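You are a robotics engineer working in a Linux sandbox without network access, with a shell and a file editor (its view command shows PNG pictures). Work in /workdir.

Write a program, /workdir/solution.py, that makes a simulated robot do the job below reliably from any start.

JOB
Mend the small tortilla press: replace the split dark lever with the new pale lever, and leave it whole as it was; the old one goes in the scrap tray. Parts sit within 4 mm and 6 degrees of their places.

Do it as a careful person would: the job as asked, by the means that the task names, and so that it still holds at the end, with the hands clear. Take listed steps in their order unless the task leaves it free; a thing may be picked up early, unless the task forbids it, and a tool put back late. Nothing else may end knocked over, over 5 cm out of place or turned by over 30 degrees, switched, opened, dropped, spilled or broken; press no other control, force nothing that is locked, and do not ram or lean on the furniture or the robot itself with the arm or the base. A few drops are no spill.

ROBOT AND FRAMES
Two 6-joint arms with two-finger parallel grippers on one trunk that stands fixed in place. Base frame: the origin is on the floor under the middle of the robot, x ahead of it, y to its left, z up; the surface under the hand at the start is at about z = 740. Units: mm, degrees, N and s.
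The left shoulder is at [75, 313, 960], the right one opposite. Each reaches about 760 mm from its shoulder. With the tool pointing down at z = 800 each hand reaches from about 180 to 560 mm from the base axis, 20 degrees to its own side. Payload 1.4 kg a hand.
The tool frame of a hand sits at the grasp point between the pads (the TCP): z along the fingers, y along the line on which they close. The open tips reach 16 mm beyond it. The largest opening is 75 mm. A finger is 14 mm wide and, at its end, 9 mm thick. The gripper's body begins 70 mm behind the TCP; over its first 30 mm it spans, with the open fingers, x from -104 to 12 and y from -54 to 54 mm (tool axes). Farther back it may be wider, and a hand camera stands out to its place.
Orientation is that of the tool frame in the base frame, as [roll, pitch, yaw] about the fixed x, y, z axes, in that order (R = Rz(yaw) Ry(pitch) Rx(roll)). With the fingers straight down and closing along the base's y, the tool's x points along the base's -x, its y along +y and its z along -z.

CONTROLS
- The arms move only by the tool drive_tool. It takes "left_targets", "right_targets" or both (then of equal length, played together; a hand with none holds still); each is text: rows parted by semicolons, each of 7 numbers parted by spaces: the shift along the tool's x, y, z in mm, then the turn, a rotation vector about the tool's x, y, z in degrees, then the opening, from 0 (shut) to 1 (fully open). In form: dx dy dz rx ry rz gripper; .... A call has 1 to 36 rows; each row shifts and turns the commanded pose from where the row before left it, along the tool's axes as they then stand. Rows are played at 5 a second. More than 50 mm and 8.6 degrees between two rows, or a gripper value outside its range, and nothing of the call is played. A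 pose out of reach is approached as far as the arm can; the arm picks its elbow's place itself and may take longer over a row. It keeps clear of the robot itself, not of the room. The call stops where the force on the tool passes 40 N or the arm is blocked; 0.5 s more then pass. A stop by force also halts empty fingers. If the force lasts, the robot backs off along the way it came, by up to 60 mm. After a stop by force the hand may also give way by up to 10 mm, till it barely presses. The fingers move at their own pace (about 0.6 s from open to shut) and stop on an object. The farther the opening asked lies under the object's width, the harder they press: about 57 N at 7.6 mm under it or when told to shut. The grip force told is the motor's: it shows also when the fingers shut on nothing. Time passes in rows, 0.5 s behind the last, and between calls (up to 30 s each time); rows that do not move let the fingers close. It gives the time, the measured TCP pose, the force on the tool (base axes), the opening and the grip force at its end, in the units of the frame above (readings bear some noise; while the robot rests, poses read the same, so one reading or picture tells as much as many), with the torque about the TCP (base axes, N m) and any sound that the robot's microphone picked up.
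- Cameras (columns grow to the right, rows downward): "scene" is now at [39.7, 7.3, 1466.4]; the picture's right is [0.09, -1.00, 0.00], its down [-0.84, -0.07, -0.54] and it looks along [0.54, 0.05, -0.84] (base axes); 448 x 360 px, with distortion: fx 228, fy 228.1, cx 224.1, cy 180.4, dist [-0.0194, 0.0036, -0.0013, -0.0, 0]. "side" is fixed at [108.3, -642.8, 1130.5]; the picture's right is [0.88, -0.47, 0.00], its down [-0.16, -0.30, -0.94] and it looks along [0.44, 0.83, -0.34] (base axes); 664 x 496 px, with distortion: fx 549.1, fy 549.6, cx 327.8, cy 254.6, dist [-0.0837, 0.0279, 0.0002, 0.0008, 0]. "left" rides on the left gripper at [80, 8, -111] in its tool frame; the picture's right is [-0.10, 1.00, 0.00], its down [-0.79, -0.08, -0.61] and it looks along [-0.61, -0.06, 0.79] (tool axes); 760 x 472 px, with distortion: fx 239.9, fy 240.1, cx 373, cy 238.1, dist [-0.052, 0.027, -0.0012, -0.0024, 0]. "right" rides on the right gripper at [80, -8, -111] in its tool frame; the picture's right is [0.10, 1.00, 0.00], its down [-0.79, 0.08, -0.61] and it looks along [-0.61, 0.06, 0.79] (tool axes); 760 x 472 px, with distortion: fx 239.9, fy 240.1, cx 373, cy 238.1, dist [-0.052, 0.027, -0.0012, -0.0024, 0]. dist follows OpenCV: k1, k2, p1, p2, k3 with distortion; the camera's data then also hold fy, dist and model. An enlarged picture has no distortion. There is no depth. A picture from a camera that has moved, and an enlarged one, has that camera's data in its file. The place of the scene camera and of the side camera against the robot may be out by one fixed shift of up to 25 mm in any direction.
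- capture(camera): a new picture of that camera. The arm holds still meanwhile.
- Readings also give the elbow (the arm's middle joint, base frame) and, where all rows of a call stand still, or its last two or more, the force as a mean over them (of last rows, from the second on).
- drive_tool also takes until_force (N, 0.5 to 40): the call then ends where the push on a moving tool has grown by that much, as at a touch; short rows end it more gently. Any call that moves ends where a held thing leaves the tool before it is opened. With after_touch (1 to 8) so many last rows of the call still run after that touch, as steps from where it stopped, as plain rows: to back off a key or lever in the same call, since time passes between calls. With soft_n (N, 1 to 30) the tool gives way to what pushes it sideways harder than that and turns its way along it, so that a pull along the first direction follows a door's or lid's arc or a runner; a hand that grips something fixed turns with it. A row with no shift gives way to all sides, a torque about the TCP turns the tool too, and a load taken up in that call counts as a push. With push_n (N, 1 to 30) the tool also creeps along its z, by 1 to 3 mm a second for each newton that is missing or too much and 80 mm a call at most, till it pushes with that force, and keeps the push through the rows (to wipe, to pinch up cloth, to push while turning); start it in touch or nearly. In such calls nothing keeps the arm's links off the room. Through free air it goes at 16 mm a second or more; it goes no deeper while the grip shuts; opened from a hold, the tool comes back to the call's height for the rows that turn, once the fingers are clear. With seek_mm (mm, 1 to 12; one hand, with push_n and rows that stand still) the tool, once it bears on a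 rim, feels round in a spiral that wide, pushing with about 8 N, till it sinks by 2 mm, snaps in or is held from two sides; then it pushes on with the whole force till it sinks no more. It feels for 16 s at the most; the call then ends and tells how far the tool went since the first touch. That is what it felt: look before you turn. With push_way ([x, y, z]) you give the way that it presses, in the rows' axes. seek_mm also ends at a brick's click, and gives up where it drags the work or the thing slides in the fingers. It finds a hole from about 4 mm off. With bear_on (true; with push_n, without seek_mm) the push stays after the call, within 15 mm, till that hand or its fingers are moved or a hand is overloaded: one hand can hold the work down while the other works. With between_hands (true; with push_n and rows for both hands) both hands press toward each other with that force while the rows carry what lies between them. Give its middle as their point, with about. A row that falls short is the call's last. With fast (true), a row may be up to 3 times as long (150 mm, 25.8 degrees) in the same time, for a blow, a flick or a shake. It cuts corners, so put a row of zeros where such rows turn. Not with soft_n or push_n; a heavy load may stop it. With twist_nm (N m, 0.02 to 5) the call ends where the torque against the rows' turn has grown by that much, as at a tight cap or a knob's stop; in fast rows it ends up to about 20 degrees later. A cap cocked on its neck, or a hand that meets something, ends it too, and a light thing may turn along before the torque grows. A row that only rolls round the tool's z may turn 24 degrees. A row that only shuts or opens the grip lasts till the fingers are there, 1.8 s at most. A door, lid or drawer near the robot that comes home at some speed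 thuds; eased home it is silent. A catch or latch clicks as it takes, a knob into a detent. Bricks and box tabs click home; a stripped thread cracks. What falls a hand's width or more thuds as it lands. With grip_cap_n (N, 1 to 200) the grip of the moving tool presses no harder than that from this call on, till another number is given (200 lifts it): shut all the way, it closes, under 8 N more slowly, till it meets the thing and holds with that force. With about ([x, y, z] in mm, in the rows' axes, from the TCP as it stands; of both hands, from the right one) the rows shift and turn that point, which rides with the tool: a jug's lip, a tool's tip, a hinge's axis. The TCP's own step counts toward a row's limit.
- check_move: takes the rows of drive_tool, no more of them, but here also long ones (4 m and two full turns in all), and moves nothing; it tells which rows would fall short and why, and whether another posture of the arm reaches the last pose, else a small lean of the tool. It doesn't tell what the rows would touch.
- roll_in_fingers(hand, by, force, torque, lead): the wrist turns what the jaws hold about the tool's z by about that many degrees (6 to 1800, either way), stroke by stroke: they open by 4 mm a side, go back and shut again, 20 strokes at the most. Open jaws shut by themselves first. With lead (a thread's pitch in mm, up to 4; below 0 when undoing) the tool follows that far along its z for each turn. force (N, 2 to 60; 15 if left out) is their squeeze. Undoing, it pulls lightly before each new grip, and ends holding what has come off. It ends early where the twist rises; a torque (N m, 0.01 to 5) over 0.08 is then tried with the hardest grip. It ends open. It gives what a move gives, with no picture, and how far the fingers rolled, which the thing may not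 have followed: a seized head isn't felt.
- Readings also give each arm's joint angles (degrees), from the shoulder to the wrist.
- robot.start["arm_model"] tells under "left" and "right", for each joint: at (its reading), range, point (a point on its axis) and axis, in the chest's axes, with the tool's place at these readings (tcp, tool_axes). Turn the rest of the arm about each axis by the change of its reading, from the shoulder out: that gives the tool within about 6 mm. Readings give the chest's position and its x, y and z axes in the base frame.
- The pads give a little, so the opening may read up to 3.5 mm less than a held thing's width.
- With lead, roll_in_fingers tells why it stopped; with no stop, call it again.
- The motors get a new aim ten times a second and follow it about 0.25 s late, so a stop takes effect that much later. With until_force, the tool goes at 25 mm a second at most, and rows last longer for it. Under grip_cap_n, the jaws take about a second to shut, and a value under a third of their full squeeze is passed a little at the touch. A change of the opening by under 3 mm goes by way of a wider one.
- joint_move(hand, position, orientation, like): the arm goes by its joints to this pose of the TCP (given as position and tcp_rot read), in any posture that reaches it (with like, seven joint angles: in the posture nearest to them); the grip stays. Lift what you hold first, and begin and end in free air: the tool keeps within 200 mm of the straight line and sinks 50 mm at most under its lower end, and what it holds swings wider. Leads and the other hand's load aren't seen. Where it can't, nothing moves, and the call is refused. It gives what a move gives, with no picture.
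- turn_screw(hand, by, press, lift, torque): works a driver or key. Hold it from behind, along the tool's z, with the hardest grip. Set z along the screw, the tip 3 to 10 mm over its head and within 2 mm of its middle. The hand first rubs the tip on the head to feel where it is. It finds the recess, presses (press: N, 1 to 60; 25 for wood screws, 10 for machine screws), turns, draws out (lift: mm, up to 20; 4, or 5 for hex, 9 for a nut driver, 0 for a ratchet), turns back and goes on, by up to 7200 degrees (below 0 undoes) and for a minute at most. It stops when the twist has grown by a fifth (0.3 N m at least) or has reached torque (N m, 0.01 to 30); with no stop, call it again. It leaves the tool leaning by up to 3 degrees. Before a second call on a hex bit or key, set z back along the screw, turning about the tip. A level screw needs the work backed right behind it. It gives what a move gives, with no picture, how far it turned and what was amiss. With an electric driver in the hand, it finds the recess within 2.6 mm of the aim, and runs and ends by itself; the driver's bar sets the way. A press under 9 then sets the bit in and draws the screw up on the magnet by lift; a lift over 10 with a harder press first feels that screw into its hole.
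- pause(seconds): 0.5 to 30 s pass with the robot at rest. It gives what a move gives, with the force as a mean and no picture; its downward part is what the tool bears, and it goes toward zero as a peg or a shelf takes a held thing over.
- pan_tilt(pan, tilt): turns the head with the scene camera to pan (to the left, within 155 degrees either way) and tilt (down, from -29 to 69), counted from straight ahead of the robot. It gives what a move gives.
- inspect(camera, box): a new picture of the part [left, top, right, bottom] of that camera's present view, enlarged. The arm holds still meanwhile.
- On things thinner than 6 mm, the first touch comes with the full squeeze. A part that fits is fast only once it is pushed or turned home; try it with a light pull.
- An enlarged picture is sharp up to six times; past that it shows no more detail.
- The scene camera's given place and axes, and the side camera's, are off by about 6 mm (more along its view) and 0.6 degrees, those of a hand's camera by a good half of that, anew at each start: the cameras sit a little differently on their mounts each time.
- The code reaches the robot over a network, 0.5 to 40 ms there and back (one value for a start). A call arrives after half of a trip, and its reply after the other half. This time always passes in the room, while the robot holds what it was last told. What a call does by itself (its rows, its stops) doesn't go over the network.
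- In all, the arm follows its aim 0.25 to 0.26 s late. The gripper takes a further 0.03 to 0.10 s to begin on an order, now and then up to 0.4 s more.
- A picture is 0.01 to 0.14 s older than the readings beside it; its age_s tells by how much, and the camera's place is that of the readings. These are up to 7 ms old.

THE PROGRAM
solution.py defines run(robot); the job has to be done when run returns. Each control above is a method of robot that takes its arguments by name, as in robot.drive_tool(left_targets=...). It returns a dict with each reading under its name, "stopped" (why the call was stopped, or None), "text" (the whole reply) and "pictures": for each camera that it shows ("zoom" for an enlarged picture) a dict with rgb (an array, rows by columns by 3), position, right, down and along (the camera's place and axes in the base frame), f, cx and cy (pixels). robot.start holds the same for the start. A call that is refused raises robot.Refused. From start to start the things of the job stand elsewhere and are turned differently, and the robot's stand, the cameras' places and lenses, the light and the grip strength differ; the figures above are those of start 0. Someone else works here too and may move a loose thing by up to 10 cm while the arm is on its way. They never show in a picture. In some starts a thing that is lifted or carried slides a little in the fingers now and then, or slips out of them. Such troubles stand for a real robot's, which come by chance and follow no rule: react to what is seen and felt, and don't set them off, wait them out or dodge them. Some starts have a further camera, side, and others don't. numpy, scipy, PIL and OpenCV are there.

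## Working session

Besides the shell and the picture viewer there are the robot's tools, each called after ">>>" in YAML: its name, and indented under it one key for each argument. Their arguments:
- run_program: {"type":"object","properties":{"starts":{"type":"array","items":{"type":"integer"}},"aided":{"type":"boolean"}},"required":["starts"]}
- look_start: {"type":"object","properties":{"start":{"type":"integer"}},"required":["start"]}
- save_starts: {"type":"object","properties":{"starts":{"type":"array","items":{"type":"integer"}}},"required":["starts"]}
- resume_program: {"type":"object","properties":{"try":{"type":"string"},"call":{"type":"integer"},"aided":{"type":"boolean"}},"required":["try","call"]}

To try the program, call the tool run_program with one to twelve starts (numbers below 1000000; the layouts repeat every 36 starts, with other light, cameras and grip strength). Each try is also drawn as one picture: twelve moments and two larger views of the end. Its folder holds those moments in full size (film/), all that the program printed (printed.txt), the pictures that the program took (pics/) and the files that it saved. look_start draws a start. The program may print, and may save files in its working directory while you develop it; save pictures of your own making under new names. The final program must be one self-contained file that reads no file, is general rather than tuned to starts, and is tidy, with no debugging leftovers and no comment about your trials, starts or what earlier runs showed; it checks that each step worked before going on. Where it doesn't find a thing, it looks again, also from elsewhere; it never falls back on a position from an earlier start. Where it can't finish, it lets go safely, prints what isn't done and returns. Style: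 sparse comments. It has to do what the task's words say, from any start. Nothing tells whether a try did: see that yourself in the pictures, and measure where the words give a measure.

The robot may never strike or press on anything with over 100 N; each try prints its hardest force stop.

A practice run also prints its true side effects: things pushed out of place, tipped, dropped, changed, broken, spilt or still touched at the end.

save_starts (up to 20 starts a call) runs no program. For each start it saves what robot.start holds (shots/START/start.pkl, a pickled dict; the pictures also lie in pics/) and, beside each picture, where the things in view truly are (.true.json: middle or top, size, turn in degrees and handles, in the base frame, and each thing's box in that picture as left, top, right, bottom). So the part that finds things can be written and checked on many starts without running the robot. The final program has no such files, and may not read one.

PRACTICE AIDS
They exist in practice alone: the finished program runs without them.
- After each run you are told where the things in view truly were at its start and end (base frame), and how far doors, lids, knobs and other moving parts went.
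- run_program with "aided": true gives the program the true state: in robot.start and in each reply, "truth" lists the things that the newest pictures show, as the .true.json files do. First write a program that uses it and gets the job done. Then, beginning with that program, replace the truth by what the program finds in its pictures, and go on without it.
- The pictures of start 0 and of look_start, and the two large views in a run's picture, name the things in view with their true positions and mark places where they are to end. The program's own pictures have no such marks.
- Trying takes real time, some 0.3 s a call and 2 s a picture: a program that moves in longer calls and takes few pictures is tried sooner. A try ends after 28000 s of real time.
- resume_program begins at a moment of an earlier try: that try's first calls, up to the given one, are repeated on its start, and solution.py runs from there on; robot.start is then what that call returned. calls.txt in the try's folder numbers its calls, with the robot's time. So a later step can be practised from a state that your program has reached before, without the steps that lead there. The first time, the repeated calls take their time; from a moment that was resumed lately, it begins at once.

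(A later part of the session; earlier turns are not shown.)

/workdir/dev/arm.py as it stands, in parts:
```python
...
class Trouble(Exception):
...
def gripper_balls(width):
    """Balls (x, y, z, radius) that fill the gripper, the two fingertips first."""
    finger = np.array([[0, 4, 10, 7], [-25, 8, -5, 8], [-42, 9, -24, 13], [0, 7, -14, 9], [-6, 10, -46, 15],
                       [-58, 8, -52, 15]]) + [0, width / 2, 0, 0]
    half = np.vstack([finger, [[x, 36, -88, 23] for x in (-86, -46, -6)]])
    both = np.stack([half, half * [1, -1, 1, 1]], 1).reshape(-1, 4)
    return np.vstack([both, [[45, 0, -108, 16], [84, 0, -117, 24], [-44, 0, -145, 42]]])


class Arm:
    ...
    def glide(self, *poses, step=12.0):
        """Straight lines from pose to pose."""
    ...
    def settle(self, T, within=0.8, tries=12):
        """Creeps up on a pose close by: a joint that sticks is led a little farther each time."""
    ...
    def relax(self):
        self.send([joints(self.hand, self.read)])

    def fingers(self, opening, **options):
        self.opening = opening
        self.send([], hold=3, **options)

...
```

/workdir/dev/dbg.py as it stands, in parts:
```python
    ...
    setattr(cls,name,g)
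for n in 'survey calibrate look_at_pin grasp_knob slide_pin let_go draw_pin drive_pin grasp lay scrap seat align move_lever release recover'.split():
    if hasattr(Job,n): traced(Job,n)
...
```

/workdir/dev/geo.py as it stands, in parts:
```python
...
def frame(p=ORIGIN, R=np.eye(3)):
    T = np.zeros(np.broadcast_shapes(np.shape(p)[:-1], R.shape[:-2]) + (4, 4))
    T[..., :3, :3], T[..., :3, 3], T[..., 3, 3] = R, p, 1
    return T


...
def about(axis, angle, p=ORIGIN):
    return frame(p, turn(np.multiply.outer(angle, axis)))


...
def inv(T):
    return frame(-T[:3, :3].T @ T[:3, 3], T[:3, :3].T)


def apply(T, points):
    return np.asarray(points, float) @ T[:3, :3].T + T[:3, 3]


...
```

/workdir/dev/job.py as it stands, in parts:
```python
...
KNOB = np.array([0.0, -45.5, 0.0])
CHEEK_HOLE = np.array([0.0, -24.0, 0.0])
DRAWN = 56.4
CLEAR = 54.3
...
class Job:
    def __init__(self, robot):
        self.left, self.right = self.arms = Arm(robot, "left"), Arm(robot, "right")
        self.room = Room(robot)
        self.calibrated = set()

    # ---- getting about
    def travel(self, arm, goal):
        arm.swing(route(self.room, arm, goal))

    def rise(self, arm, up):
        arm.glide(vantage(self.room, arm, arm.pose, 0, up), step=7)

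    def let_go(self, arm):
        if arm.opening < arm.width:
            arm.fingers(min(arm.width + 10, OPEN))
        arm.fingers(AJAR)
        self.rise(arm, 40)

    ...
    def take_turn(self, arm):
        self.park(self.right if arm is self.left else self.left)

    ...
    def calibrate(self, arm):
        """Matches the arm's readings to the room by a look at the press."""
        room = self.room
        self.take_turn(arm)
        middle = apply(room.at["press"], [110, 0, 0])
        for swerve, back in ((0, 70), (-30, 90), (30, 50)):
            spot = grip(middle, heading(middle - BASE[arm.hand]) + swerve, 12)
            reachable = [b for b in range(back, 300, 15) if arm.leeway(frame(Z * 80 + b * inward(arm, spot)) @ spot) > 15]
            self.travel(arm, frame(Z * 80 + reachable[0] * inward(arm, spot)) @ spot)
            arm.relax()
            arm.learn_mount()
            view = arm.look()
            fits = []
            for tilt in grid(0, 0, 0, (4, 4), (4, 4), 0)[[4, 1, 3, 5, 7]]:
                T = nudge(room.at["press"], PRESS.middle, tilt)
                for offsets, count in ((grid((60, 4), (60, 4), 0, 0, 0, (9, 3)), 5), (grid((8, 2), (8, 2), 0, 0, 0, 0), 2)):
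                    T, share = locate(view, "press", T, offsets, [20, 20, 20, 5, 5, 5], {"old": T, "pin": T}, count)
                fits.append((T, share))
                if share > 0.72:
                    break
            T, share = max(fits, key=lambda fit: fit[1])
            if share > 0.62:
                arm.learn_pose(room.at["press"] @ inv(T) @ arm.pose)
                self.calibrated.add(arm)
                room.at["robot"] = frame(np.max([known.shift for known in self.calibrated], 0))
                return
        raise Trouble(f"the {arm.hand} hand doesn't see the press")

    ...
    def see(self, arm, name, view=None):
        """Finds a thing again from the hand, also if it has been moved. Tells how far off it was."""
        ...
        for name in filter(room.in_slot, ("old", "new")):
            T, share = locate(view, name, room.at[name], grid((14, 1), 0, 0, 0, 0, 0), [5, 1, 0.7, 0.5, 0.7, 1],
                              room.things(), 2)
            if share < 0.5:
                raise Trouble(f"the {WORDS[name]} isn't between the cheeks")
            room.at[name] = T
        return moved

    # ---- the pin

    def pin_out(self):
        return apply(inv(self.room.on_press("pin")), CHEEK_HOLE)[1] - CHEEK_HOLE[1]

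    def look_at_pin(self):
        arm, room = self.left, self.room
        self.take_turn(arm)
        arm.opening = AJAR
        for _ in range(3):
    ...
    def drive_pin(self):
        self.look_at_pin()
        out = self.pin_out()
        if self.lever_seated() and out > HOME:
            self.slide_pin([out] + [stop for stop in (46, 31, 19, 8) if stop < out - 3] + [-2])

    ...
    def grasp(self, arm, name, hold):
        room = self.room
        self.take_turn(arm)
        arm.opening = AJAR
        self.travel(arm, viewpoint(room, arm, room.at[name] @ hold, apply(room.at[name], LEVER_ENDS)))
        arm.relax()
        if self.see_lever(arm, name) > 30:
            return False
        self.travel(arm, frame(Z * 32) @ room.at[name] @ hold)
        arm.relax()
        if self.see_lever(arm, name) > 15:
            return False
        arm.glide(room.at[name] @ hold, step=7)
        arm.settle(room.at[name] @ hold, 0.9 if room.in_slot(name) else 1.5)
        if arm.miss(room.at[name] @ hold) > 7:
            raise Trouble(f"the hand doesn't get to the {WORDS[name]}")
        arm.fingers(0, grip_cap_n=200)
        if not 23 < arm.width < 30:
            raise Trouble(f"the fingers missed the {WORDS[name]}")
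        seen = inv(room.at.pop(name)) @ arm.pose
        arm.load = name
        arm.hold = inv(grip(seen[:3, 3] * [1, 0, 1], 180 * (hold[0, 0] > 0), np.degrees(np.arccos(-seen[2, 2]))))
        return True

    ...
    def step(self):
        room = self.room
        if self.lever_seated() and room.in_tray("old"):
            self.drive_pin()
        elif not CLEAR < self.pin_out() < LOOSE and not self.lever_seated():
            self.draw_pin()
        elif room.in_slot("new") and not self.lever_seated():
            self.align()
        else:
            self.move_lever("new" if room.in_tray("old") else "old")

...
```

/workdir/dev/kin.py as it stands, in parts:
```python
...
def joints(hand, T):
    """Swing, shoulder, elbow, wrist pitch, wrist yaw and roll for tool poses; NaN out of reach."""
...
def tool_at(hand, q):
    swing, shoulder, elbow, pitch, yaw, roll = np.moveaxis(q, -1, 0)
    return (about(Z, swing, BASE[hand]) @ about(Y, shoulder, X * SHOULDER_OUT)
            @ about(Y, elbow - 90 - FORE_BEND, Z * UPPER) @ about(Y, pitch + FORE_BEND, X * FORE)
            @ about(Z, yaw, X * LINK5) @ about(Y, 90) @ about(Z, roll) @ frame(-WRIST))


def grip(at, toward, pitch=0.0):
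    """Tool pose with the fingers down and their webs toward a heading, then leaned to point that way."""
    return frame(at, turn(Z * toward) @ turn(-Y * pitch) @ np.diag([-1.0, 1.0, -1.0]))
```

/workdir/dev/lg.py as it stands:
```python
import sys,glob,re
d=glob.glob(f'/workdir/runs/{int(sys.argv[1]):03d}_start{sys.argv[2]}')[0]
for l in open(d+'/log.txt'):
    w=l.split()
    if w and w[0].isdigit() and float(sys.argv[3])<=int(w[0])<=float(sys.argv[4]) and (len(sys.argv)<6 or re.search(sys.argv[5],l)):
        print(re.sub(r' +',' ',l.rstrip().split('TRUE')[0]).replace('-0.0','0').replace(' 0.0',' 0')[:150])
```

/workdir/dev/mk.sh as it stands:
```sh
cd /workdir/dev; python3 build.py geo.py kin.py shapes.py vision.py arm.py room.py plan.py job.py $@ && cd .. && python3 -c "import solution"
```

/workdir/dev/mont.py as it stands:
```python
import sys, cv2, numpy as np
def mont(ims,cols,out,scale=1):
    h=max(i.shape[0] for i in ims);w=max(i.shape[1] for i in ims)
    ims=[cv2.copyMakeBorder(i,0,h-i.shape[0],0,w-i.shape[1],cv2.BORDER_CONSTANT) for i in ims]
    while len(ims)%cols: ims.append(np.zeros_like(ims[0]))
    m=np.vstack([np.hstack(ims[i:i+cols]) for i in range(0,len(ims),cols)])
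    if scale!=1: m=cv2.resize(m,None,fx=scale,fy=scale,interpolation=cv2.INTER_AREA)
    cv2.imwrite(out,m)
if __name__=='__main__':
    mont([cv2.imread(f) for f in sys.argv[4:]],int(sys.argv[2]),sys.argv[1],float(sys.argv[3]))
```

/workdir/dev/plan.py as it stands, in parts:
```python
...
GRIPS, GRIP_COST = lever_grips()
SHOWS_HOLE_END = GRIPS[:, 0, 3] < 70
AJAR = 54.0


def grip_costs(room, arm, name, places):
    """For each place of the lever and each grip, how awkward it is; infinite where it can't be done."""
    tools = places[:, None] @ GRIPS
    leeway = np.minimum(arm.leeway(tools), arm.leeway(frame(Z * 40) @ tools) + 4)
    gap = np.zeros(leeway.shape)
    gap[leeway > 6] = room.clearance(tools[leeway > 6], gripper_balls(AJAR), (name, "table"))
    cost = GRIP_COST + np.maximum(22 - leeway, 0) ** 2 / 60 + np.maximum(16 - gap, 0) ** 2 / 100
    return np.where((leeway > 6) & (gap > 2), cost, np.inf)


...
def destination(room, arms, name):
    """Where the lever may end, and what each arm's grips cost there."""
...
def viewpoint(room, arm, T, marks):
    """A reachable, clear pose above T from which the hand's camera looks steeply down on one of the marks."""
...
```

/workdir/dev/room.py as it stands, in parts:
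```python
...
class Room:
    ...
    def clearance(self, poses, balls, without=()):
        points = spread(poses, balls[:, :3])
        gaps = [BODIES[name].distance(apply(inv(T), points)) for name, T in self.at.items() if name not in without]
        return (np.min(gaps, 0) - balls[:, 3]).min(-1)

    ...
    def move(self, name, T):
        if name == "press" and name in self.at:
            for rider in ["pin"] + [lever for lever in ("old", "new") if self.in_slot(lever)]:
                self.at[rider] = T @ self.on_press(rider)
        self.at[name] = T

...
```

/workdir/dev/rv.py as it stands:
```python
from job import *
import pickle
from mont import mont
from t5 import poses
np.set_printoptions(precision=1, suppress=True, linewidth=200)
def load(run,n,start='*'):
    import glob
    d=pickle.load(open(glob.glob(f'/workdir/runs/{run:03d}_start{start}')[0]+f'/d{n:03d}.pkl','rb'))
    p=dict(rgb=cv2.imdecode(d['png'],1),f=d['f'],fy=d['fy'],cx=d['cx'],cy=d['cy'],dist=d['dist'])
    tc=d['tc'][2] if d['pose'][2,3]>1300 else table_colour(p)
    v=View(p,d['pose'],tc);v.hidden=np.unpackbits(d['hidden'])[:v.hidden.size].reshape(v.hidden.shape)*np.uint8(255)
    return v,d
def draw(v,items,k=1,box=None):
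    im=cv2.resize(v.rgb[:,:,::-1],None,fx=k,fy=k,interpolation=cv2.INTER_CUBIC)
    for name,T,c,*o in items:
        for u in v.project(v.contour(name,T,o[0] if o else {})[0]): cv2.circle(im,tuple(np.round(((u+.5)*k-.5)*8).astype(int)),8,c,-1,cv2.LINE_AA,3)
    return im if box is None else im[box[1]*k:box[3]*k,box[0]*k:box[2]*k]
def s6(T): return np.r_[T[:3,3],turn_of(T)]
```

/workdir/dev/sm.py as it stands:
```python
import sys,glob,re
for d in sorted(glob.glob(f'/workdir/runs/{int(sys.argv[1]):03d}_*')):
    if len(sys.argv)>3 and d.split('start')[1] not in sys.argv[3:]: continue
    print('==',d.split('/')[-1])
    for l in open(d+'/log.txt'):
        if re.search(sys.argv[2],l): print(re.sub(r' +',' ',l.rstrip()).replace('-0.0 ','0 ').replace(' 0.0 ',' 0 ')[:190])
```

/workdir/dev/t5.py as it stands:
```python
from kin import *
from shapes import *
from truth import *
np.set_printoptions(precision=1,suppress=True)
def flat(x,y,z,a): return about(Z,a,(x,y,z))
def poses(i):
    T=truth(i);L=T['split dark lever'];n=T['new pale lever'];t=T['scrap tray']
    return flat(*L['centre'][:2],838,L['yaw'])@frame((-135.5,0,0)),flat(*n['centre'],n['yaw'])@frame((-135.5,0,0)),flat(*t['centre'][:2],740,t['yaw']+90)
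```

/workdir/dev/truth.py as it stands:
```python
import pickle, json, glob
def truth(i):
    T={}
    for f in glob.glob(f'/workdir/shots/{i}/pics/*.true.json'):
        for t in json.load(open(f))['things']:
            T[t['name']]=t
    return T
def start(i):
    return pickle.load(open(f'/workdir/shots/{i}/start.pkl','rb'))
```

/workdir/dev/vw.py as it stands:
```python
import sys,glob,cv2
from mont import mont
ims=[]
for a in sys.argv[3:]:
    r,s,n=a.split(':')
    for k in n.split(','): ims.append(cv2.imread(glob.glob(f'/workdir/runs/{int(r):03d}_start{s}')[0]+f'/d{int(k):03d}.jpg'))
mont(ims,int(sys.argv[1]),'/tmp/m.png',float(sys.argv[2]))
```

```bash
cd /workdir/dev && cat > t26.py <<'E'
from job import *
from t5 import poses
from truth import start
np.set_printoptions(precision=0, suppress=True, linewidth=200)
class Fake:
    def __init__(s,st): s.start=st
    def pan_tilt(s,**k): pass
for i in (24,22,15,13):
    j=Job(Fake(start(i)));m=j.room;P,N,Tr=poses(i)
    print(i)
    for x in (62,120):
      for tw in (0,180):
        for roll in (0,3):
          o=f'x{x} tw{tw} roll{roll}: '
          for p in (0,17,24,30,35,45):
            T=P@about(X,roll)@grip((x,0,8),tw,p)
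            o+=' p%d %s'%(p,joints('left',T)[[2,3,4]])
          print(o)
E
python3 t26.py
```

```text
24
x62 tw0 roll0:  p0 [35. 80.  0.] p17 [ 28.  85. -17.] p24 [ 17.  93. -24.] p30 [ nan  nan -30.] p35 [ nan  nan -34.] p45 [ nan  nan -43.]
x62 tw0 roll3:  p0 [47. 71.  0.] p17 [ 43.  75. -17.] p24 [ 39.  78. -24.] p30 [ 35.  82. -30.] p35 [ 28.  87. -35.] p45 [ nan  nan -44.]
x62 tw180 roll0:  p0 [26. 84.  0.] p17 [34. 80. 17.] p24 [35. 80. 24.] p30 [34. 81. 30.] p35 [33. 82. 35.] p45 [28. 87. 45.]
x62 tw180 roll3:  p0 [42. 74. -0.] p17 [46. 71. 17.] p24 [47. 71. 24.] p30 [47. 72. 30.] p35 [46. 73. 35.] p45 [42. 77. 45.]
x120 tw0 roll0:  p0 [30. 82.  0.] p17 [ 34.  80. -17.] p24 [ 33.  81. -24.] p30 [ 32.  83. -30.] p35 [ 30.  85. -35.] p45 [ 14.  96. -45.]
x120 tw0 roll3:  p0 [44. 73.  0.] p17 [ 46.  71. -17.] p24 [ 46.  72. -24.] p30 [ 45.  74. -30.] p35 [ 43.  75. -35.] p45 [ 38.  81. -45.]
x120 tw180 roll0:  p0 [35. 80.  0.] p17 [31. 83. 17.] p24 [26. 87. 24.] p30 [14. 95. 30.] p35 [nan nan 35.] p45 [nan nan 44.]
x120 tw180 roll3:  p0 [47. 71. -0.] p17 [45. 74. 17.] p24 [42. 76. 24.] p30 [39. 79. 30.] p35 [35. 83. 35.] p45 [nan nan 44.]
22
x62 tw0 roll0:  p0 [34. 80.  0.] p17 [ nan  nan -16.] p24 [ nan  nan -23.] p30 [ nan  nan -28.] p35 [ nan  nan -33.] p45 [ nan  nan -41.]
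x62 tw0 roll3:  p0 [46. 72. -1.] p17 [ 25.  87. -17.] p24 [ nan  nan -24.] p30 [ nan  nan -29.] p35 [ nan  nan -33.] p45 [ nan  nan -42.]
x62 tw180 roll0:  p0 [nan nan  0.] p17 [28. 80. 17.] p24 [37. 74. 24.] p30 [41. 71. 30.] p35 [44. 69. 35.] p45 [48. 67. 45.]
x62 tw180 roll3:  p0 [nan nan -1.] p17 [43. 69. 16.] p24 [48. 66. 23.] p30 [51. 63. 29.] p35 [53. 62. 34.] p45 [56. 60. 45.]
x120 tw0 roll0:  p0 [40. 77.  0.] p17 [ 28.  86. -17.] p24 [ nan  nan -24.] p30 [ nan  nan -29.] p35 [ nan  nan -34.] p45 [ nan  nan -42.]
x120 tw0 roll3:  p0 [51. 69. -0.] p17 [ 43.  76. -17.] p24 [ 37.  81. -24.] p30 [ 30.  87. -30.] p35 [ nan  nan -34.] p45 [ nan  nan -43.]
x120 tw180 roll0:  p0 [24. 85.  0.] p17 [38. 77. 17.] p24 [41. 75. 24.] p30 [42. 75. 30.] p35 [43. 74. 35.] p45 [42. 76. 45.]
x120 tw180 roll3:  p0 [41. 74. -1.] p17 [49. 68. 16.] p24 [51. 67. 24.] p30 [52. 67. 30.] p35 [52. 67. 35.] p45 [52. 69. 45.]
15
x62 tw0 roll0:  p0 [64. 66.  0.] p17 [ 55.  75. -17.] p24 [ 50.  80. -23.] p30 [ 44.  85. -28.] p35 [ 37.  91. -33.] p45 [ nan  nan -41.]
x62 tw0 roll3:  p0 [70. 60. -0.] p17 [ 62.  69. -17.] p24 [ 58.  74. -24.] p30 [ 53.  79. -29.] p35 [ 47.  84. -34.] p45 [ 30.  99. -42.]
x62 tw180 roll0:  p0 [53. 71.  0.] p17 [62. 64. 17.] p24 [65. 62. 24.] p30 [67. 60. 30.] p35 [68. 60. 35.] p45 [70. 59. 45.]
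x62 tw180 roll3:  p0 [60. 65. -1.] p17 [69. 58. 16.] p24 [71. 56. 23.] p30 [73. 55. 29.] p35 [74. 54. 34.] p45 [75. 53. 45.]
x120 tw0 roll0:  p0 [66. 65.  0.] p17 [ 62.  70. -17.] p24 [ 60.  73. -24.] p30 [ 57.  76. -29.] p35 [ 54.  79. -34.] p45 [ 46.  88. -43.]
x120 tw0 roll3:  p0 [72. 60. -0.] p17 [ 69.  64. -17.] p24 [ 66.  67. -24.] p30 [ 64.  70. -30.] p35 [ 61.  73. -35.] p45 [ 54.  82. -44.]
x120 tw180 roll0:  p0 [62. 67.  0.] p17 [65. 65. 17.] p24 [66. 65. 24.] p30 [66. 65. 30.] p35 [66. 66. 35.] p45 [65. 68. 45.]
x120 tw180 roll3:  p0 [68. 61. -1.] p17 [72. 59. 17.] p24 [72. 59. 24.] p30 [72. 59. 30.] p35 [72. 60. 35.] p45 [70. 63. 45.]
13
x62 tw0 roll0:  p0 [nan nan  0.] p17 [ 59.  58. -13.] p24 [ 69.  49. -19.] p30 [ 76.  42. -24.] p35 [ 81.  36. -28.] p45 [ 91.  23. -37.]
x62 tw0 roll3:  p0 [27. 81.  2.] p17 [ 65.  53. -11.] p24 [ 74.  44. -17.] p30 [ 80.  37. -22.] p35 [ 85.  31. -26.] p45 [ 94.  19. -35.]
x62 tw180 roll0:  p0 [64. 66.  0.] p17 [28. 95. 13.] p24 [nan nan 17.] p30 [nan nan 21.] p35 [nan nan 24.] p45 [nan nan 29.]
x62 tw180 roll3:  p0 [69. 61.  2.] p17 [40. 87. 15.] p24 [nan nan 19.] p30 [nan nan 23.] p35 [nan nan 25.] p45 [nan nan 30.]
x120 tw0 roll0:  p0 [nan nan  0.] p17 [ 27.  72. -12.] p24 [ 49.  56. -17.] p30 [ 60.  46. -22.] p35 [ 68.  39. -26.] p45 [ 80.  24. -34.]
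x120 tw0 roll3:  p0 [nan nan  2.] p17 [ 39.  64. -10.] p24 [ 55.  51. -15.] p30 [ 65.  42. -20.] p35 [ 72.  34. -24.] p45 [ 84.  20. -32.]
x120 tw180 roll0:  p0 [41. 77.  0.] p17 [nan nan 12.] p24 [nan nan 16.] p30 [nan nan 19.] p35 [nan nan 22.] p45 [nan nan 26.]
x120 tw180 roll3:  p0 [49. 71.  2.] p17 [nan nan 14.] p24 [nan nan 18.] p30 [nan nan 21.] p35 [nan nan 24.] p45 [nan nan 28.]
```

```bash
cd /workdir/dev && python3 - <<'E'
import re
def sub(f,a,b,n=1):
    s=open(f).read();assert a in s,(f,a);open(f,'w').write(s.replace(a,b) if n==0 else s.replace(a,b,n))
sub('arm.py','''    finger = np.array([[0, 4, 10, 7], [-25, 8, -5, 8], [-42, 9, -24, 13], [0, 7, -14, 9], [-6, 10, -46, 15],
                       [-58, 8, -52, 15]]) + [0, width / 2, 0, 0]''','''    finger = np.array([[0, 4, 11, 6], [0, 4, -2, 6], [-19, 4, -6, 6], [0, 5, -17, 8], [-39, 7, -27, 11],
                       [-6, 9, -44, 14], [-58, 8, -52, 15]]) + [0, width / 2, 0, 0]''')
sub('arm.py','fill the gripper, the two fingertips first.','fill the gripper.')
sub('plan.py','''AJAR = 54.0
''','''AJAR, SNUG = 54.0, 38.0


def gape(room, T):
    """The widest opening for which the fingers have room at T."""
    widths = np.linspace(AJAR, SNUG, 5)
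    gaps = np.array([room.clearance(T, gripper_balls(width), ("old", "new", "pin", "table")) for width in widths])
    return widths[np.argmax(gaps >= min(6, gaps[-1] - 0.5))]
''')
sub('plan.py','''    gap[leeway > 6] = room.clearance(tools[leeway > 6], gripper_balls(AJAR), (name, "table"))
    cost = GRIP_COST + np.maximum(22 - leeway, 0) ** 2 / 60 + np.maximum(16 - gap, 0) ** 2 / 100
    return np.where((leeway > 6) & (gap > 2), cost, np.inf)''','''    gap[leeway > 3] = room.clearance(tools[leeway > 3], gripper_balls(SNUG), (name, "table"))
    cost = (GRIP_COST + np.maximum(22 - leeway, 0) ** 2 / 60 + np.maximum(22 - gap, 0) ** 2 / 150
            + 2 * np.maximum(7 - leeway, 0) + np.maximum(5 - gap, 0))
    return np.where((leeway > 3) & (gap > -1), cost, np.inf)''')
sub('job.py','''        arm.fingers(AJAR)
        self.rise(arm, 40)''','''        arm.fingers(gape(self.room, arm.pose))
        self.rise(arm, 40)''')
sub('job.py','''        self.take_turn(arm)
        arm.opening = AJAR
        self.travel(arm, viewpoint(''','''        self.take_turn(arm)
        arm.opening = gape(room, room.at[name] @ hold)
        self.travel(arm, viewpoint(''')
sub('job.py','''            return False
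        self.travel(arm, frame(Z * 32) @ room.at[name] @ hold)''','''            return False
        arm.opening = gape(room, room.at[name] @ hold)
        self.travel(arm, frame(Z * 32) @ room.at[name] @ hold)''')
E
python3 t25.py | cut -c1-3,62- | awk 'NR==3||NR==8||NR==23||NR==25||NR==27||NR==35||NR==19||NR==1'; python3 t14.py | cut -c1-3,60-
```

```text
 0 /-99 old 0.9/1.8 tray 6.7/1.8 new 0.3/0.1 seat 2.4/3.8 62: 2.4/inf
 2 27/-99 old 0.9/0.9 tray inf/1.8 new 1.2/0.6 seat 2.4/2.4 62: 2.4/2.4
 7 34/23 old 0.9/0.9 tray inf/1.8 new inf/0.7 seat 2.4/2.4 62: 2.4/2.4
18 37/45 old 1.0/inf tray inf/1.8 new 7.3/0.1 seat 2.4/inf 62: 2.4/inf
22 54/-99 old 3.8/1.0 tray inf/1.8 new 13.0/2.6 seat 3.8/3.0 62: 3.8/inf
24 /-99 old inf/inf tray inf/1.8 new 0.7/0.1 seat inf/inf 62: inf/inf
26 51/-99 old 0.9/0.9 tray 4.9/1.8 new 1.2/1.2 seat 2.4/2.8 62: 2.4/2.8
34 36/32 old 0.9/0.9 tray inf/1.8 new 3.9/0.2 seat 2.4/2.4 62: 2.4/2.4
0 4rue leaf [268. 282.] -0 |old r 160/180/30 |new r 160/180/30
1 4rue leaf [239. 260.] 5 |old l 160/0/24 [315.  80.] -90 3s |old r 120/180/24 |new l 62/0/30
2 4rue leaf [190. 298.] 1 |old r 160/180/24 |new l 160/0/24
3 4rue leaf [250. 325.] -3 |old l 160/180/30 |new l 160/0/17
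4 4rue leaf [272. 280.] -1 |old r 160/180/30 |new l 160/0/17
5 4120/0/24 [ 360. -120.] -100 1s |old r 120/180/24 |new r 120/0/17 [ 450. -140.] -10 2s |new l 62/0/24
7 3e leaf [226. 182.] -4 |old r 160/180/24 |new r 120/0/30 [555. -80.] 90 3s |new r 62/180/10
8 5rue leaf [203. 284.] -0 |old l 62/0/35 |new r 120/180/17 [405.  40.] -40 3s |new l 62/0/24
11  leaf [287. 242.] 4 |old l 160/0/24 [ 330. -120.] -80 2s |old r 120/180/24 |new r 120/0/17 [ 390. -200.] -20 5s |new l 62/0/24
13 True leaf [168. 295.] 0 |old l 120/0/24 [330.  60.] -80 2s |old r 120/180/24 |new r 120/180/17 [360. -40.] -70 4s |new l 62/0/24
19 True leaf [221. 248.] 1 |old r 160/180/24 |new r 160/180/24
20 eaf [250. 310.] 3 |old r 160/180/30 |new l 120/0/17 [375.  20.] 40 6s |new l 62/180/24
24 eaf [223. 270.] -3 X X
30 eaf [237. 295.] -3 |old l 62/0/30 |new l 62/0/24
```

```bash
cd /workdir/dev && python3 - <<'E'
def sub(f,a,b,n=1):
    s=open(f).read();assert a in s,(f,a);open(f,'w').write(s.replace(a,b) if n==0 else s.replace(a,b,n))
sub('plan.py','np.maximum(22 - gap, 0) ** 2 / 150','np.maximum(16 - gap, 0) ** 2 / 100')
sub('job.py','''CHEEK_HOLE =''','''LID_GRIP = grip((112, -112, -36), 90, 40)
CHEEK_HOLE =''')
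sub('job.py','''        self.calibrated = set()
''','''        self.calibrated, self.pulled = set(), False
''')
sub('job.py','''    # ---- the pin
''','''    # ---- the press

    def too_far(self):
        return self.room.at["press"][0, 3] > 500 and destination(self.room, self.arms, "new")[1].min() > 4.5

    def pull_closer(self):
        """Slides the press a little toward the robot by the grip of its lid."""
        arm, room = self.left, self.room
        self.take_turn(arm)
        arm.opening = AJAR
        self.travel(arm, frame(Z * 40) @ room.at["press"] @ LID_GRIP)
        arm.relax()
        if self.see(arm, "press") > 15:
            return
        arm.glide(room.at["press"] @ LID_GRIP, step=6)
        arm.settle(room.at["press"] @ LID_GRIP, 1.5)
        arm.fingers(0, grip_cap_n=200)
        if not 22 < arm.width < 30:
            raise Trouble("the fingers missed the lid's grip")
        self.pulled, held = True, inv(arm.pose) @ room.at["press"]
        goal = frame(-33 * room.at["press"][:3, 1]) @ arm.pose
        arm.glide(goal, step=3)
        arm.settle(goal, 4, 3)
        room.move("press", arm.pose @ held)
        self.let_go(arm)
        self.see(arm, "press")

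    # ---- the pin
''')
sub('job.py','''            self.drive_pin()
        elif not CLEAR''','''            self.drive_pin()
        elif not self.pulled and self.too_far():
            self.pull_closer()
        elif not CLEAR''')
sub('dbg.py',"'survey calibrate","'pull_closer survey calibrate")
E
python3 t25.py | cut -c1-3,62- | awk 'NR==3||NR==8||NR==23||NR==25||NR==27||NR==35||NR==19||NR==1'; python3 t14.py | cut -c1-3,85-; sh mk.sh dbg.py
```

```text
 0 /-99 old 0.9/1.8 tray 6.0/1.1 new 0.3/0.1 seat 1.8/3.8 62: 1.8/inf
 2 27/-99 old 0.9/0.9 tray inf/1.1 new 0.5/0.3 seat 1.8/1.8 62: 1.8/1.8
 7 34/23 old 0.9/0.9 tray inf/1.1 new inf/0.2 seat 1.8/1.8 62: 1.8/1.8
18 37/45 old 1.0/inf tray inf/1.1 new 6.8/0.1 seat 1.8/inf 62: 1.8/inf
22 54/-99 old 3.8/1.0 tray inf/1.1 new 12.3/1.9 seat 3.8/3.0 62: 3.8/inf
24 /-99 old inf/inf tray inf/1.1 new 0.7/0.1 seat inf/inf 62: inf/inf
26 51/-99 old 0.9/0.9 tray 4.2/1.1 new 0.6/0.6 seat 1.8/2.5 62: 1.8/2.5
34 36/32 old 0.9/0.9 tray inf/1.1 new 3.4/0.1 seat 1.8/1.8 62: 1.8/1.8
0 4old r 160/180/30 |new r 160/180/30
1 5ld l 120/0/24 [315. 100.] -90 3s |old r 120/180/24 |new l 62/0/30
2 5ld r 120/180/24 |new l 160/0/24
3 4old l 160/180/30 |new l 120/0/17
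4 4old r 160/180/30 |new l 120/0/24
5 400 1s |old r 120/180/24 |new r 120/0/17 [ 450. -140.] -10 3s |new l 62/0/24
7 4d r 120/180/24 |new r 120/0/17 [ 330. -180.] -10 3s |new l 120/0/24
8 4old l 62/0/35 |new r 120/180/17 [405.  40.] -40 4s |new l 62/0/24
11 l 120/0/17 [ 330. -120.] -80 2s |old r 120/180/24 |new r 120/0/17 [ 390. -200.] -20 4s |new l 62/0/24
13 old l 120/0/24 [330.  60.] -80 2s |old r 120/180/24 |new r 120/180/17 [360. -40.] -70 5s |new l 62/0/24
19 old r 120/180/24 |new r 120/180/30
20 160/180/30 |new l 120/0/17 [345.   0.] 30 7s |new l 62/180/17
24 
30  80/0/30 |new l 62/0/24
```

>>> run_program:
  starts: [2,7,22,24,26,5,8,11]
  aided: true

```text
start 2: the program ran to its end; ended at 256 s after 108 calls; force stops 0; side effects: none; picture: runs/024_start2/film.png
truly, at the start (base frame, mm): small tortilla press middle [336.0, 95.0, 798.0], turned -125.0 degrees; new pale lever middle [329.0, -152.0, 754.0], turned -4.0 degrees; red-knobbed pivot pin middle [398.0, 198.0, 838.0], turned -125.0 degrees; split dark lever middle [327.0, 83.0, 838.0], turned -125.0 degrees; mend tray top [362.0, -250.0, 744.0], turned -90.0 degrees; small tortilla press lid middle [339.0, 103.0, 797.0], turned to -0.0 degrees (shut 0.0, open 105.0); scrap tray middle [362.0, -250.0, 757.0], turned -90.0 degrees; leaflet middle [655.0, 66.0, 873.0], turned -88.0 degrees
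truly, at the end (base frame, mm): small tortilla press middle [336.0, 95.0, 798.0], turned -125.0 degrees; new pale lever middle [329.0, -152.0, 754.0], turned -4.0 degrees; red-knobbed pivot pin middle [354.0, 230.0, 835.0], turned -125.0 degrees; split dark lever middle [359.0, -247.0, 758.0], turned -180.0 degrees; mend tray top [362.0, -250.0, 744.0], turned -90.0 degrees; scrap tray middle [362.0, -250.0, 757.0], turned -90.0 degrees; small tortilla press lid middle [339.0, 103.0, 797.0], turned to -0.0 degrees (shut 0.0, open 105.0); leaflet middle [655.0, 66.0, 873.0], turned -88.0 degrees
truly, parts that move: small tortilla press lid turns from 0 (shut) to 105 (open) degrees: -0 at the start, -0 to -0 on the way, -0 at the end
t161 grasp the pale lever isn't where it was
t192 grasp the pale lever isn't where it was
t224 grasp the pale lever isn't where it was
t256 grasp the pale lever isn't where it was
FAILED Trouble("the pale lever isn't where it was") ['move_lever:1289', 'grasp:1184', 'see_lever:1176', 'see:1038']

start 7: the program ran to its end; ended at 453 s after 250 calls; force stops 0; side effects: none; picture: runs/024_start7/film.png
truly, at the start (base frame, mm): small tortilla press middle [397.0, 5.0, 798.0], turned -104.0 degrees; new pale lever middle [446.0, -202.0, 754.0], turned 4.0 degrees; red-knobbed pivot pin middle [418.0, 123.0, 838.0], turned -104.0 degrees; split dark lever middle [393.0, -10.0, 838.0], turned -104.0 degrees; mend tray top [412.0, -300.0, 744.0], turned -90.0 degrees; small tortilla press lid middle [397.0, 13.0, 797.0], turned to -0.0 degrees (shut 0.0, open 105.0); scrap tray middle [412.0, -300.0, 757.0], turned -90.0 degrees
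truly, at the end (base frame, mm): small tortilla press middle [397.0, 5.0, 798.0], turned -104.0 degrees; new pale lever middle [393.0, -11.0, 838.0], turned -104.0 degrees; red-knobbed pivot pin middle [361.0, 137.0, 832.0], turned -106.0 degrees; split dark lever middle [403.0, -301.0, 758.0], turned -180.0 degrees; mend tray top [412.0, -300.0, 744.0], turned -90.0 degrees; small tortilla press lid middle [397.0, 13.0, 797.0], turned to -0.0 degrees (shut 0.0, open 105.0); scrap tray middle [412.0, -300.0, 757.0], turned -90.0 degrees
truly, parts that move: small tortilla press lid turns from 0 (shut) to 105 (open) degrees: -0 at the start, -0 to -0 on the way, -0 at the end
t352 grasp_knob the left arm fell short: out of reach
t386 grasp_knob the left arm fell short: out of reach
t419 grasp_knob the left arm fell short: out of reach
t453 grasp_knob the left arm fell short: out of reach
FAILED Trouble('the left arm fell short: out of reach') ['follow:594', 'lead:576', 'send:1431', 'send:571']

start 22: the program ran to its end; ended at 465 s after 266 calls; force stops 0; side effects: none; picture: runs/024_start22/film.png
truly, at the start (base frame, mm): small tortilla press middle [519.0, 76.0, 798.0], turned -124.0 degrees; new pale lever middle [540.0, -161.0, 754.0], turned 2.0 degrees; red-knobbed pivot pin middle [579.0, 180.0, 838.0], turned -124.0 degrees; split dark lever middle [510.0, 63.0, 838.0], turned -124.0 degrees; mend tray top [512.0, -250.0, 744.0], turned -90.0 degrees; small tortilla press lid middle [522.0, 83.0, 797.0], turned to -0.0 degrees (shut 0.0, open 105.0); scrap tray middle [512.0, -250.0, 757.0], turned -90.0 degrees
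truly, at the end (base frame, mm): small tortilla press middle [496.0, 89.0, 798.0], turned -125.0 degrees; new pale lever middle [487.0, 76.0, 838.0], turned -125.0 degrees; red-knobbed pivot pin middle [557.0, 192.0, 838.0], turned -124.0 degrees; split dark lever middle [512.0, -250.0, 758.0], turned -180.0 degrees; mend tray top [512.0, -248.0, 744.0], turned -90.0 degrees; scrap tray middle [512.0, -248.0, 757.0], turned -90.0 degrees
truly, parts that move: small tortilla press lid turns from 0 (shut) to 105 (open) degrees: -0 at the start, -0 to 1.3 on the way, -0 at the end

start 24: the program ran to its end; ended at 468 s after 266 calls; force stops 0; side effects: none; picture: runs/024_start24/film.png
truly, at the start (base frame, mm): small tortilla press middle [558.0, 182.0, 798.0], turned -101.0 degrees; new pale lever middle [506.0, -64.0, 754.0], turned 170.0 degrees; red-knobbed pivot pin middle [573.0, 301.0, 838.0], turned -101.0 degrees; split dark lever middle [555.0, 167.0, 838.0], turned -101.0 degrees; mend tray top [512.0, -200.0, 744.0], turned -90.0 degrees; small tortilla press lid middle [558.0, 190.0, 797.0], turned to -0.0 degrees (shut 0.0, open 105.0); scrap tray middle [512.0, -200.0, 757.0], turned -90.0 degrees
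truly, at the end (base frame, mm): small tortilla press middle [534.0, 187.0, 798.0], turned -101.0 degrees; new pale lever middle [530.0, 172.0, 838.0], turned -102.0 degrees; red-knobbed pivot pin middle [549.0, 306.0, 838.0], turned -102.0 degrees; split dark lever middle [508.0, -203.0, 758.0], turned -180.0 degrees; mend tray top [512.0, -200.0, 744.0], turned -90.0 degrees; small tortilla press lid middle [533.0, 195.0, 797.0], turned to -0.0 degrees (shut 0.0, open 105.0)
truly, parts that move: small tortilla press lid turns from 0 (shut) to 105 (open) degrees: -0 at the start, -0 to 1.2 on the way, -0 at the end
t257 hunt the pale lever isn't to be seen

start 26: the program ran to its end; ended at 1213 s after 670 calls; force stops 0; side effects: none; picture: runs/024_start26/film.png
truly, at the start (base frame, mm): small tortilla press middle [392.0, 113.0, 798.0], turned -138.0 degrees; new pale lever middle [399.0, -107.0, 754.0], turned -1.0 degrees; red-knobbed pivot pin middle [476.0, 199.0, 838.0], turned -138.0 degrees; split dark lever middle [381.0, 102.0, 838.0], turned -138.0 degrees; mend tray top [412.0, -200.0, 744.0], turned -90.0 degrees; small tortilla press lid middle [397.0, 119.0, 797.0], turned to -0.0 degrees (shut 0.0, open 105.0); scrap tray middle [412.0, -200.0, 757.0], turned -90.0 degrees
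truly, at the end (base frame, mm): small tortilla press middle [392.0, 112.0, 798.0], turned -138.0 degrees; new pale lever middle [358.0, 81.0, 829.0], turned -138.0 degrees; red-knobbed pivot pin middle [437.0, 243.0, 831.0], turned -140.0 degrees; split dark lever middle [411.0, -192.0, 758.0], turned 179.0 degrees; mend tray top [412.0, -195.0, 744.0], turned -91.0 degrees; small tortilla press lid middle [397.0, 119.0, 797.0], turned to -0.0 degrees (shut 0.0, open 105.0); scrap tray middle [412.0, -195.0, 757.0], turned -91.0 degrees; leaflet middle [737.0, 36.0, 873.0], turned -93.0 degrees
truly, parts that move: small tortilla press lid turns from 0 (shut) to 105 (open) degrees: -0 at the start, -0 to -0 on the way, -0 at the end
t1140 look_at_pin the pale lever isn't between the cheeks
t1166 grasp the pale lever isn't between the cheeks
t1190 grasp the pale lever isn't between the cheeks
t1212 grasp the pale lever isn't between the cheeks
FAILED Trouble("the pale lever isn't between the cheeks") ['align:1279', 'grasp:1184', 'see_lever:1176', 'see_slot:1064']

start 5: the program ran to its end; ended at 358 s after 214 calls; force stops 0; side effects: none; picture: runs/024_start5/film.png
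truly, at the start (base frame, mm): small tortilla press middle [525.0, 35.0, 798.0], turned -64.0 degrees; new pale lever middle [562.0, -180.0, 754.0], turned -4.0 degrees; red-knobbed pivot pin middle [465.0, 140.0, 838.0], turned -64.0 degrees; split dark lever middle [531.0, 21.0, 838.0], turned -64.0 degrees; mend tray top [562.0, -300.0, 744.0], turned -90.0 degrees; small tortilla press lid middle [519.0, 42.0, 797.0], turned to -0.0 degrees (shut 0.0, open 105.0); scrap tray middle [562.0, -300.0, 757.0], turned -90.0 degrees
truly, at the end (base frame, mm): small tortilla press middle [525.0, 35.0, 798.0], turned -64.0 degrees; new pale lever middle [532.0, 22.0, 838.0], turned -64.0 degrees; red-knobbed pivot pin middle [466.0, 140.0, 838.0], turned -64.0 degrees; split dark lever middle [562.0, -303.0, 758.0], turned -180.0 degrees; mend tray top [562.0, -300.0, 744.0], turned -90.0 degrees; scrap tray middle [562.0, -300.0, 757.0], turned -90.0 degrees
truly, parts that move: small tortilla press lid turns from 0 (shut) to 105 (open) degrees: -0 at the start, -0 to -0 on the way, -0 at the end

start 8: the program ran to its end; ended at 321 s after 177 calls; force stops 0; side effects: none; picture: runs/024_start8/film.png
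truly, at the start (base frame, mm): small tortilla press middle [518.0, 200.0, 798.0], turned -40.0 degrees; new pale lever middle [505.0, -38.0, 754.0], turned 174.0 degrees; red-knobbed pivot pin middle [421.0, 271.0, 838.0], turned -40.0 degrees; split dark lever middle [530.0, 190.0, 838.0], turned -40.0 degrees; mend tray top [527.0, -172.0, 744.0], turned 82.0 degrees; small tortilla press lid middle [510.0, 203.0, 797.0], turned to -0.0 degrees (shut 0.0, open 105.0); scrap tray middle [527.0, -172.0, 757.0], turned 82.0 degrees
truly, at the end (base frame, mm): small tortilla press middle [518.0, 200.0, 798.0], turned -40.0 degrees; new pale lever middle [531.0, 190.0, 838.0], turned -40.0 degrees; red-knobbed pivot pin middle [421.0, 271.0, 838.0], turned -40.0 degrees; split dark lever middle [534.0, -171.0, 758.0], turned -8.0 degrees; mend tray top [527.0, -172.0, 744.0], turned 82.0 degrees; small tortilla press lid middle [510.0, 203.0, 797.0], turned to -0.0 degrees (shut 0.0, open 105.0)
truly, parts that move: small tortilla press lid turns from 0 (shut) to 105 (open) degrees: -0 at the start, -0 to -0 on the way, -0 at the end

start 11: the program ran to its end; ended at 404 s after 205 calls; force stops 0; side effects: none; picture: runs/024_start11/film.png
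truly, at the start (base frame, mm): small tortilla press middle [442.0, 5.0, 798.0], turned -56.0 degrees; new pale lever middle [517.0, -234.0, 754.0], turned 2.0 degrees; red-knobbed pivot pin middle [368.0, 100.0, 838.0], turned -56.0 degrees; split dark lever middle [451.0, -8.0, 838.0], turned -56.0 degrees; mend tray top [462.0, -350.0, 744.0], turned -90.0 degrees; scrap tray middle [462.0, -350.0, 757.0], turned -90.0 degrees; small tortilla press lid middle [436.0, 11.0, 797.0], turned to -0.0 degrees (shut 0.0, open 105.0)
truly, at the end (base frame, mm): small tortilla press middle [442.0, 5.0, 798.0], turned -56.0 degrees; new pale lever middle [450.0, -8.0, 838.0], turned -56.0 degrees; red-knobbed pivot pin middle [320.0, 67.0, 833.0], turned -58.0 degrees; split dark lever middle [448.0, -349.0, 758.0], turned -179.0 degrees; mend tray top [462.0, -350.0, 744.0], turned -90.0 degrees; small tortilla press lid middle [436.0, 11.0, 797.0], turned to -0.0 degrees (shut 0.0, open 105.0); scrap tray middle [462.0, -350.0, 757.0], turned -90.0 degrees
truly, parts that move: small tortilla press lid turns from 0 (shut) to 105 (open) degrees: -0 at the start, -0 to -0 on the way, -0 at the end
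t289 grasp_knob the left arm fell short: out of reach
t328 grasp_knob the left arm fell short: out of reach
t366 grasp_knob the left arm fell short: out of reach
t404 grasp_knob the left arm fell short: out of reach
FAILED Trouble('the left arm fell short: out of reach') ['follow:594', 'lead:576', 'send:1431', 'send:571']
```

```bash
cd /workdir/dev && python3 lg.py 24 7 325 356; python3 lg.py 24 11 265 292; grep -n "out of reach" ../runs/024_start7/calls.txt | head -3; tail -n 5 ../runs/024_start7/calls.txt | cut -c1-300; python3 lg.py 24 2 135 165
```

```text
 334 197 settle 1.1 [ 0.1 -0.5 0.2] F [-1.4, 0.6, 0.9]
 334 197 release left
 334 197 let_go left
 335 198 fingers 37.5 37.3 0.1
 337 199 fingers 54.0 54.2 0
 339 200 look_at_pin
 343 203 #34 press q0.72 c0.77 d -1.3 0 -0.7 -0.4 0 -0.1
 343 203 #34 new q0.89 c0.56 d -2.6 -0.7 0 0 0 0.3
 343 203 #34 pin q0.77 c0.43 d 0.2 -0.2 0 0 0 0.3
 343 203 fork out 58.0 new -0.3 
 343 203 drive_pin
 343 203 look_at_pin
 343 204 #35 press q0.73 c0.77 d 0 0 0.1 0 0 0
 343 204 #35 new q0.90 c0.56 d 0 -0.1 0.1 0 0 0.1
 343 204 #35 pin q0.76 c0.43 d 0.2 0 0 0 0 0.3
 343 204 fork out 58.0 new -0.3 
 343 204 slide_pin [np.float64(57.98890782693352), 46, 31, 19, 8, -2]
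 343 204 grasp_knob
 350 207 #36 press q0.81 c0.49 d 0.2 1.9 -0.1 -0.3 -0.1 0.4
 353 208 !! grasp_knob Trouble('the left arm fell short: out of reach')
 353 208 recover
 353 209 let_go left
 355 210 fingers 64.2 64.0 0.1
 356 211 fingers 54.0 54.4 0
 270 148 settle 1.4 [ 0.6 -0.5 1.1] F [1.1, -0.9, 0.1]
 270 149 #29 new q0.95 c0.57 d 0 0 -0.1 0 0 0
 270 149 hold [67.6 0.3 4.3] pitch 23.7 w 27.5 on press 0 -0.4 -0.5 0.1 0 0
 270 149 #29 press q0.79 c0.72 d -0.4 0.5 -0.8 0 0 -0.1
 270 149 bring off [ 0.3 -1. -0.7]
 270 149 release left
 270 149 let_go left
 272 150 fingers 37.5 37.4 0.1
 273 151 fingers 54.0 54.2 0
 275 152 look_at_pin
 279 155 #30 press q0.76 c0.83 d -2.1 0.8 0.5 0.2 0.4 -0.3
 279 155 #30 new q0.98 c0.53 d 0 -0.3 0.1 0 0 0.1
 279 155 #30 pin q0.83 c0.41 d 0.2 -0.5 0 0 0 0.3
 279 155 fork out 57.8 new 0.3 
 279 155 drive_pin
 279 155 look_at_pin
 279 156 #31 press q0.76 c0.82 d 0.1 0 0.1 0 0 0
 279 156 #31 new q0.98 c0.52 d 0 0 0.1 0 0 0
 279 156 #31 pin q0.83 c0.40 d -0.5 0 0 0.1 0 -0.5
 279 156 fork out 57.8 new 0.2 
 279 156 slide_pin [np.float64(57.76572780985716), 46, 31, 19, 8, -2]
 279 156 grasp_knob
 287 159 #32 press q0.78 c0.35 d 2.2 1.5 0.2 -0.7 -0.7 -0.1
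 290 160 !! grasp_knob Trouble('the left arm fell short: out of reach')
 290 160 recover
 290 161 let_go left
 292 162 fingers 64.2 64.2 0.1
246 445.0 s capture
247 450.6 s drive_tool
248 451.3 s drive_tool
249 451.4 s capture
250 453.4 s drive_tool
 138 64 #14 old q0.93 c0.54 d 0 -0.1 0 0 0 0
 138 64 hold [119.9 -0.1 10. ] pitch 23.5 w 27.5 on press 317.2 325.8 -45.1 -0.4 -0.9 -54.2
 142 67 settle 1.3 [ 1.2 -0.1 0.5] F [-1.0, 0.6, -1.7]
 142 67 release right
 142 67 let_go right
 144 68 fingers 37.5 37.4 0
 145 69 fingers 54.0 54.4 0
 147 70 move_lever new
 147 70 plan left x 120.0 tw 0 p 17 from [ 182.8 -155.6 754. ] -3 to [388.9 187.2 838. ] -125 True
 147 70 grasp left new
 161 75 #15 new q0.48 c0.75 d -10.0 -6.0 0.5 0 -0.1 -1.1
 161 75 #15 new q0.46 c0.84 d 2.6 3.3 0.8 0 0 0
 161 75 #15 new q0.64 c0.74 d 1.9 13.6 10.1 0 0 -3.7
 161 75 hunt new [ 321.6 -172.8 754. ] -3.7 [([329.0, -152.0, 754.0], -4.0)]
 161 75 #15 new q0.42 c0.65 d -0.8 1.6 -0.1 0 0 0
 161 75 !! grasp Trouble("the pale lever isn't where it was")
 161 75 recover
 164 76 let_go left
 165 77 fingers 54.0 53.8 0
```

```bash
cd /workdir/dev && python3 vw.py 2 0.9 24:2:15,16 24:7:36 24:11:32; cat > t27.py <<'E'
from rv import *
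for s in (7,11):
    M=pickle.load(open(f'/workdir/runs/024_start{s}/moves.pkl','rb'))
    t={7:353,11:290}[s]
    for m in M:
        if abs(m['t']-t)<4 and len(m['aims'])>1:
            T=tool_at('left',m['aims'][-1]);T1=tool_at('left',m['q1'])
            print(s,m['t'],'aim',m['aims'][-1],'got',m['q1'],'tcp',T[:3,3],T1[:3,3],'cam',apply(T,[80,8,-111]),apply(T1,[80,8,-111]))
E
python3 t27.py; python3 sm.py 24 'bias' 7 11
```

```text
7 349.6 aim [-37.3 -13.6 151.5   0.7  15.4 -10.5] got [-38.3 -11.8 150.5   2.1  14.7 -10.3] tcp [313.1 152.8 868.9] [307.9 148.2 862.9] cam [188.2 202.9 894.9] [185.4 201.1 894.3]
7 352.6 aim [-37.3  -5.3 154.6  -9.   13.1 -10.3] got [-38.3  -7.  153.   -5.4  14.6 -10.3] tcp [309.5 148.  832.1] [310.2 145.9 842.1] cam [187.1 201.4 863. ] [187.7 199.2 872.9]
11 286.6 aim [ -66.9   23.6  107.1   55.4   41.7 -103.2] got [ -66.4   22.7  106.2   57.    40.5 -102.5] tcp [264.3  21.5 861. ] [263.6  22.2 868.3] cam [146.9 -43.3 889.5] [147.  -42.7 899.7]
11 289.5 aim [ -65.2   25.7  110.9   47.9   40.5 -100.1] got [ -66.2   24.2  109.1   51.3   40.5 -101.6] tcp [269.4  26.3 832.8] [265.2  20.9 848. ] cam [152.3 -37.3 864.5] [148.  -42.6 879.7]
== 024_start11
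 22 11 bias [-6.4 -2.2 -3.5] [-5.9 6. 2.4]
 39 16 bias [ 3.8 0.4 -2.5] [40.8 0.6 -3.5]
== 024_start7
 28 11 bias [-0. 0. -0.3] [ -7.2 -15. -0.1]
 46 16 bias [ 0.3 1.9 -8. ] [-8.4 -9.7 0.1]
```

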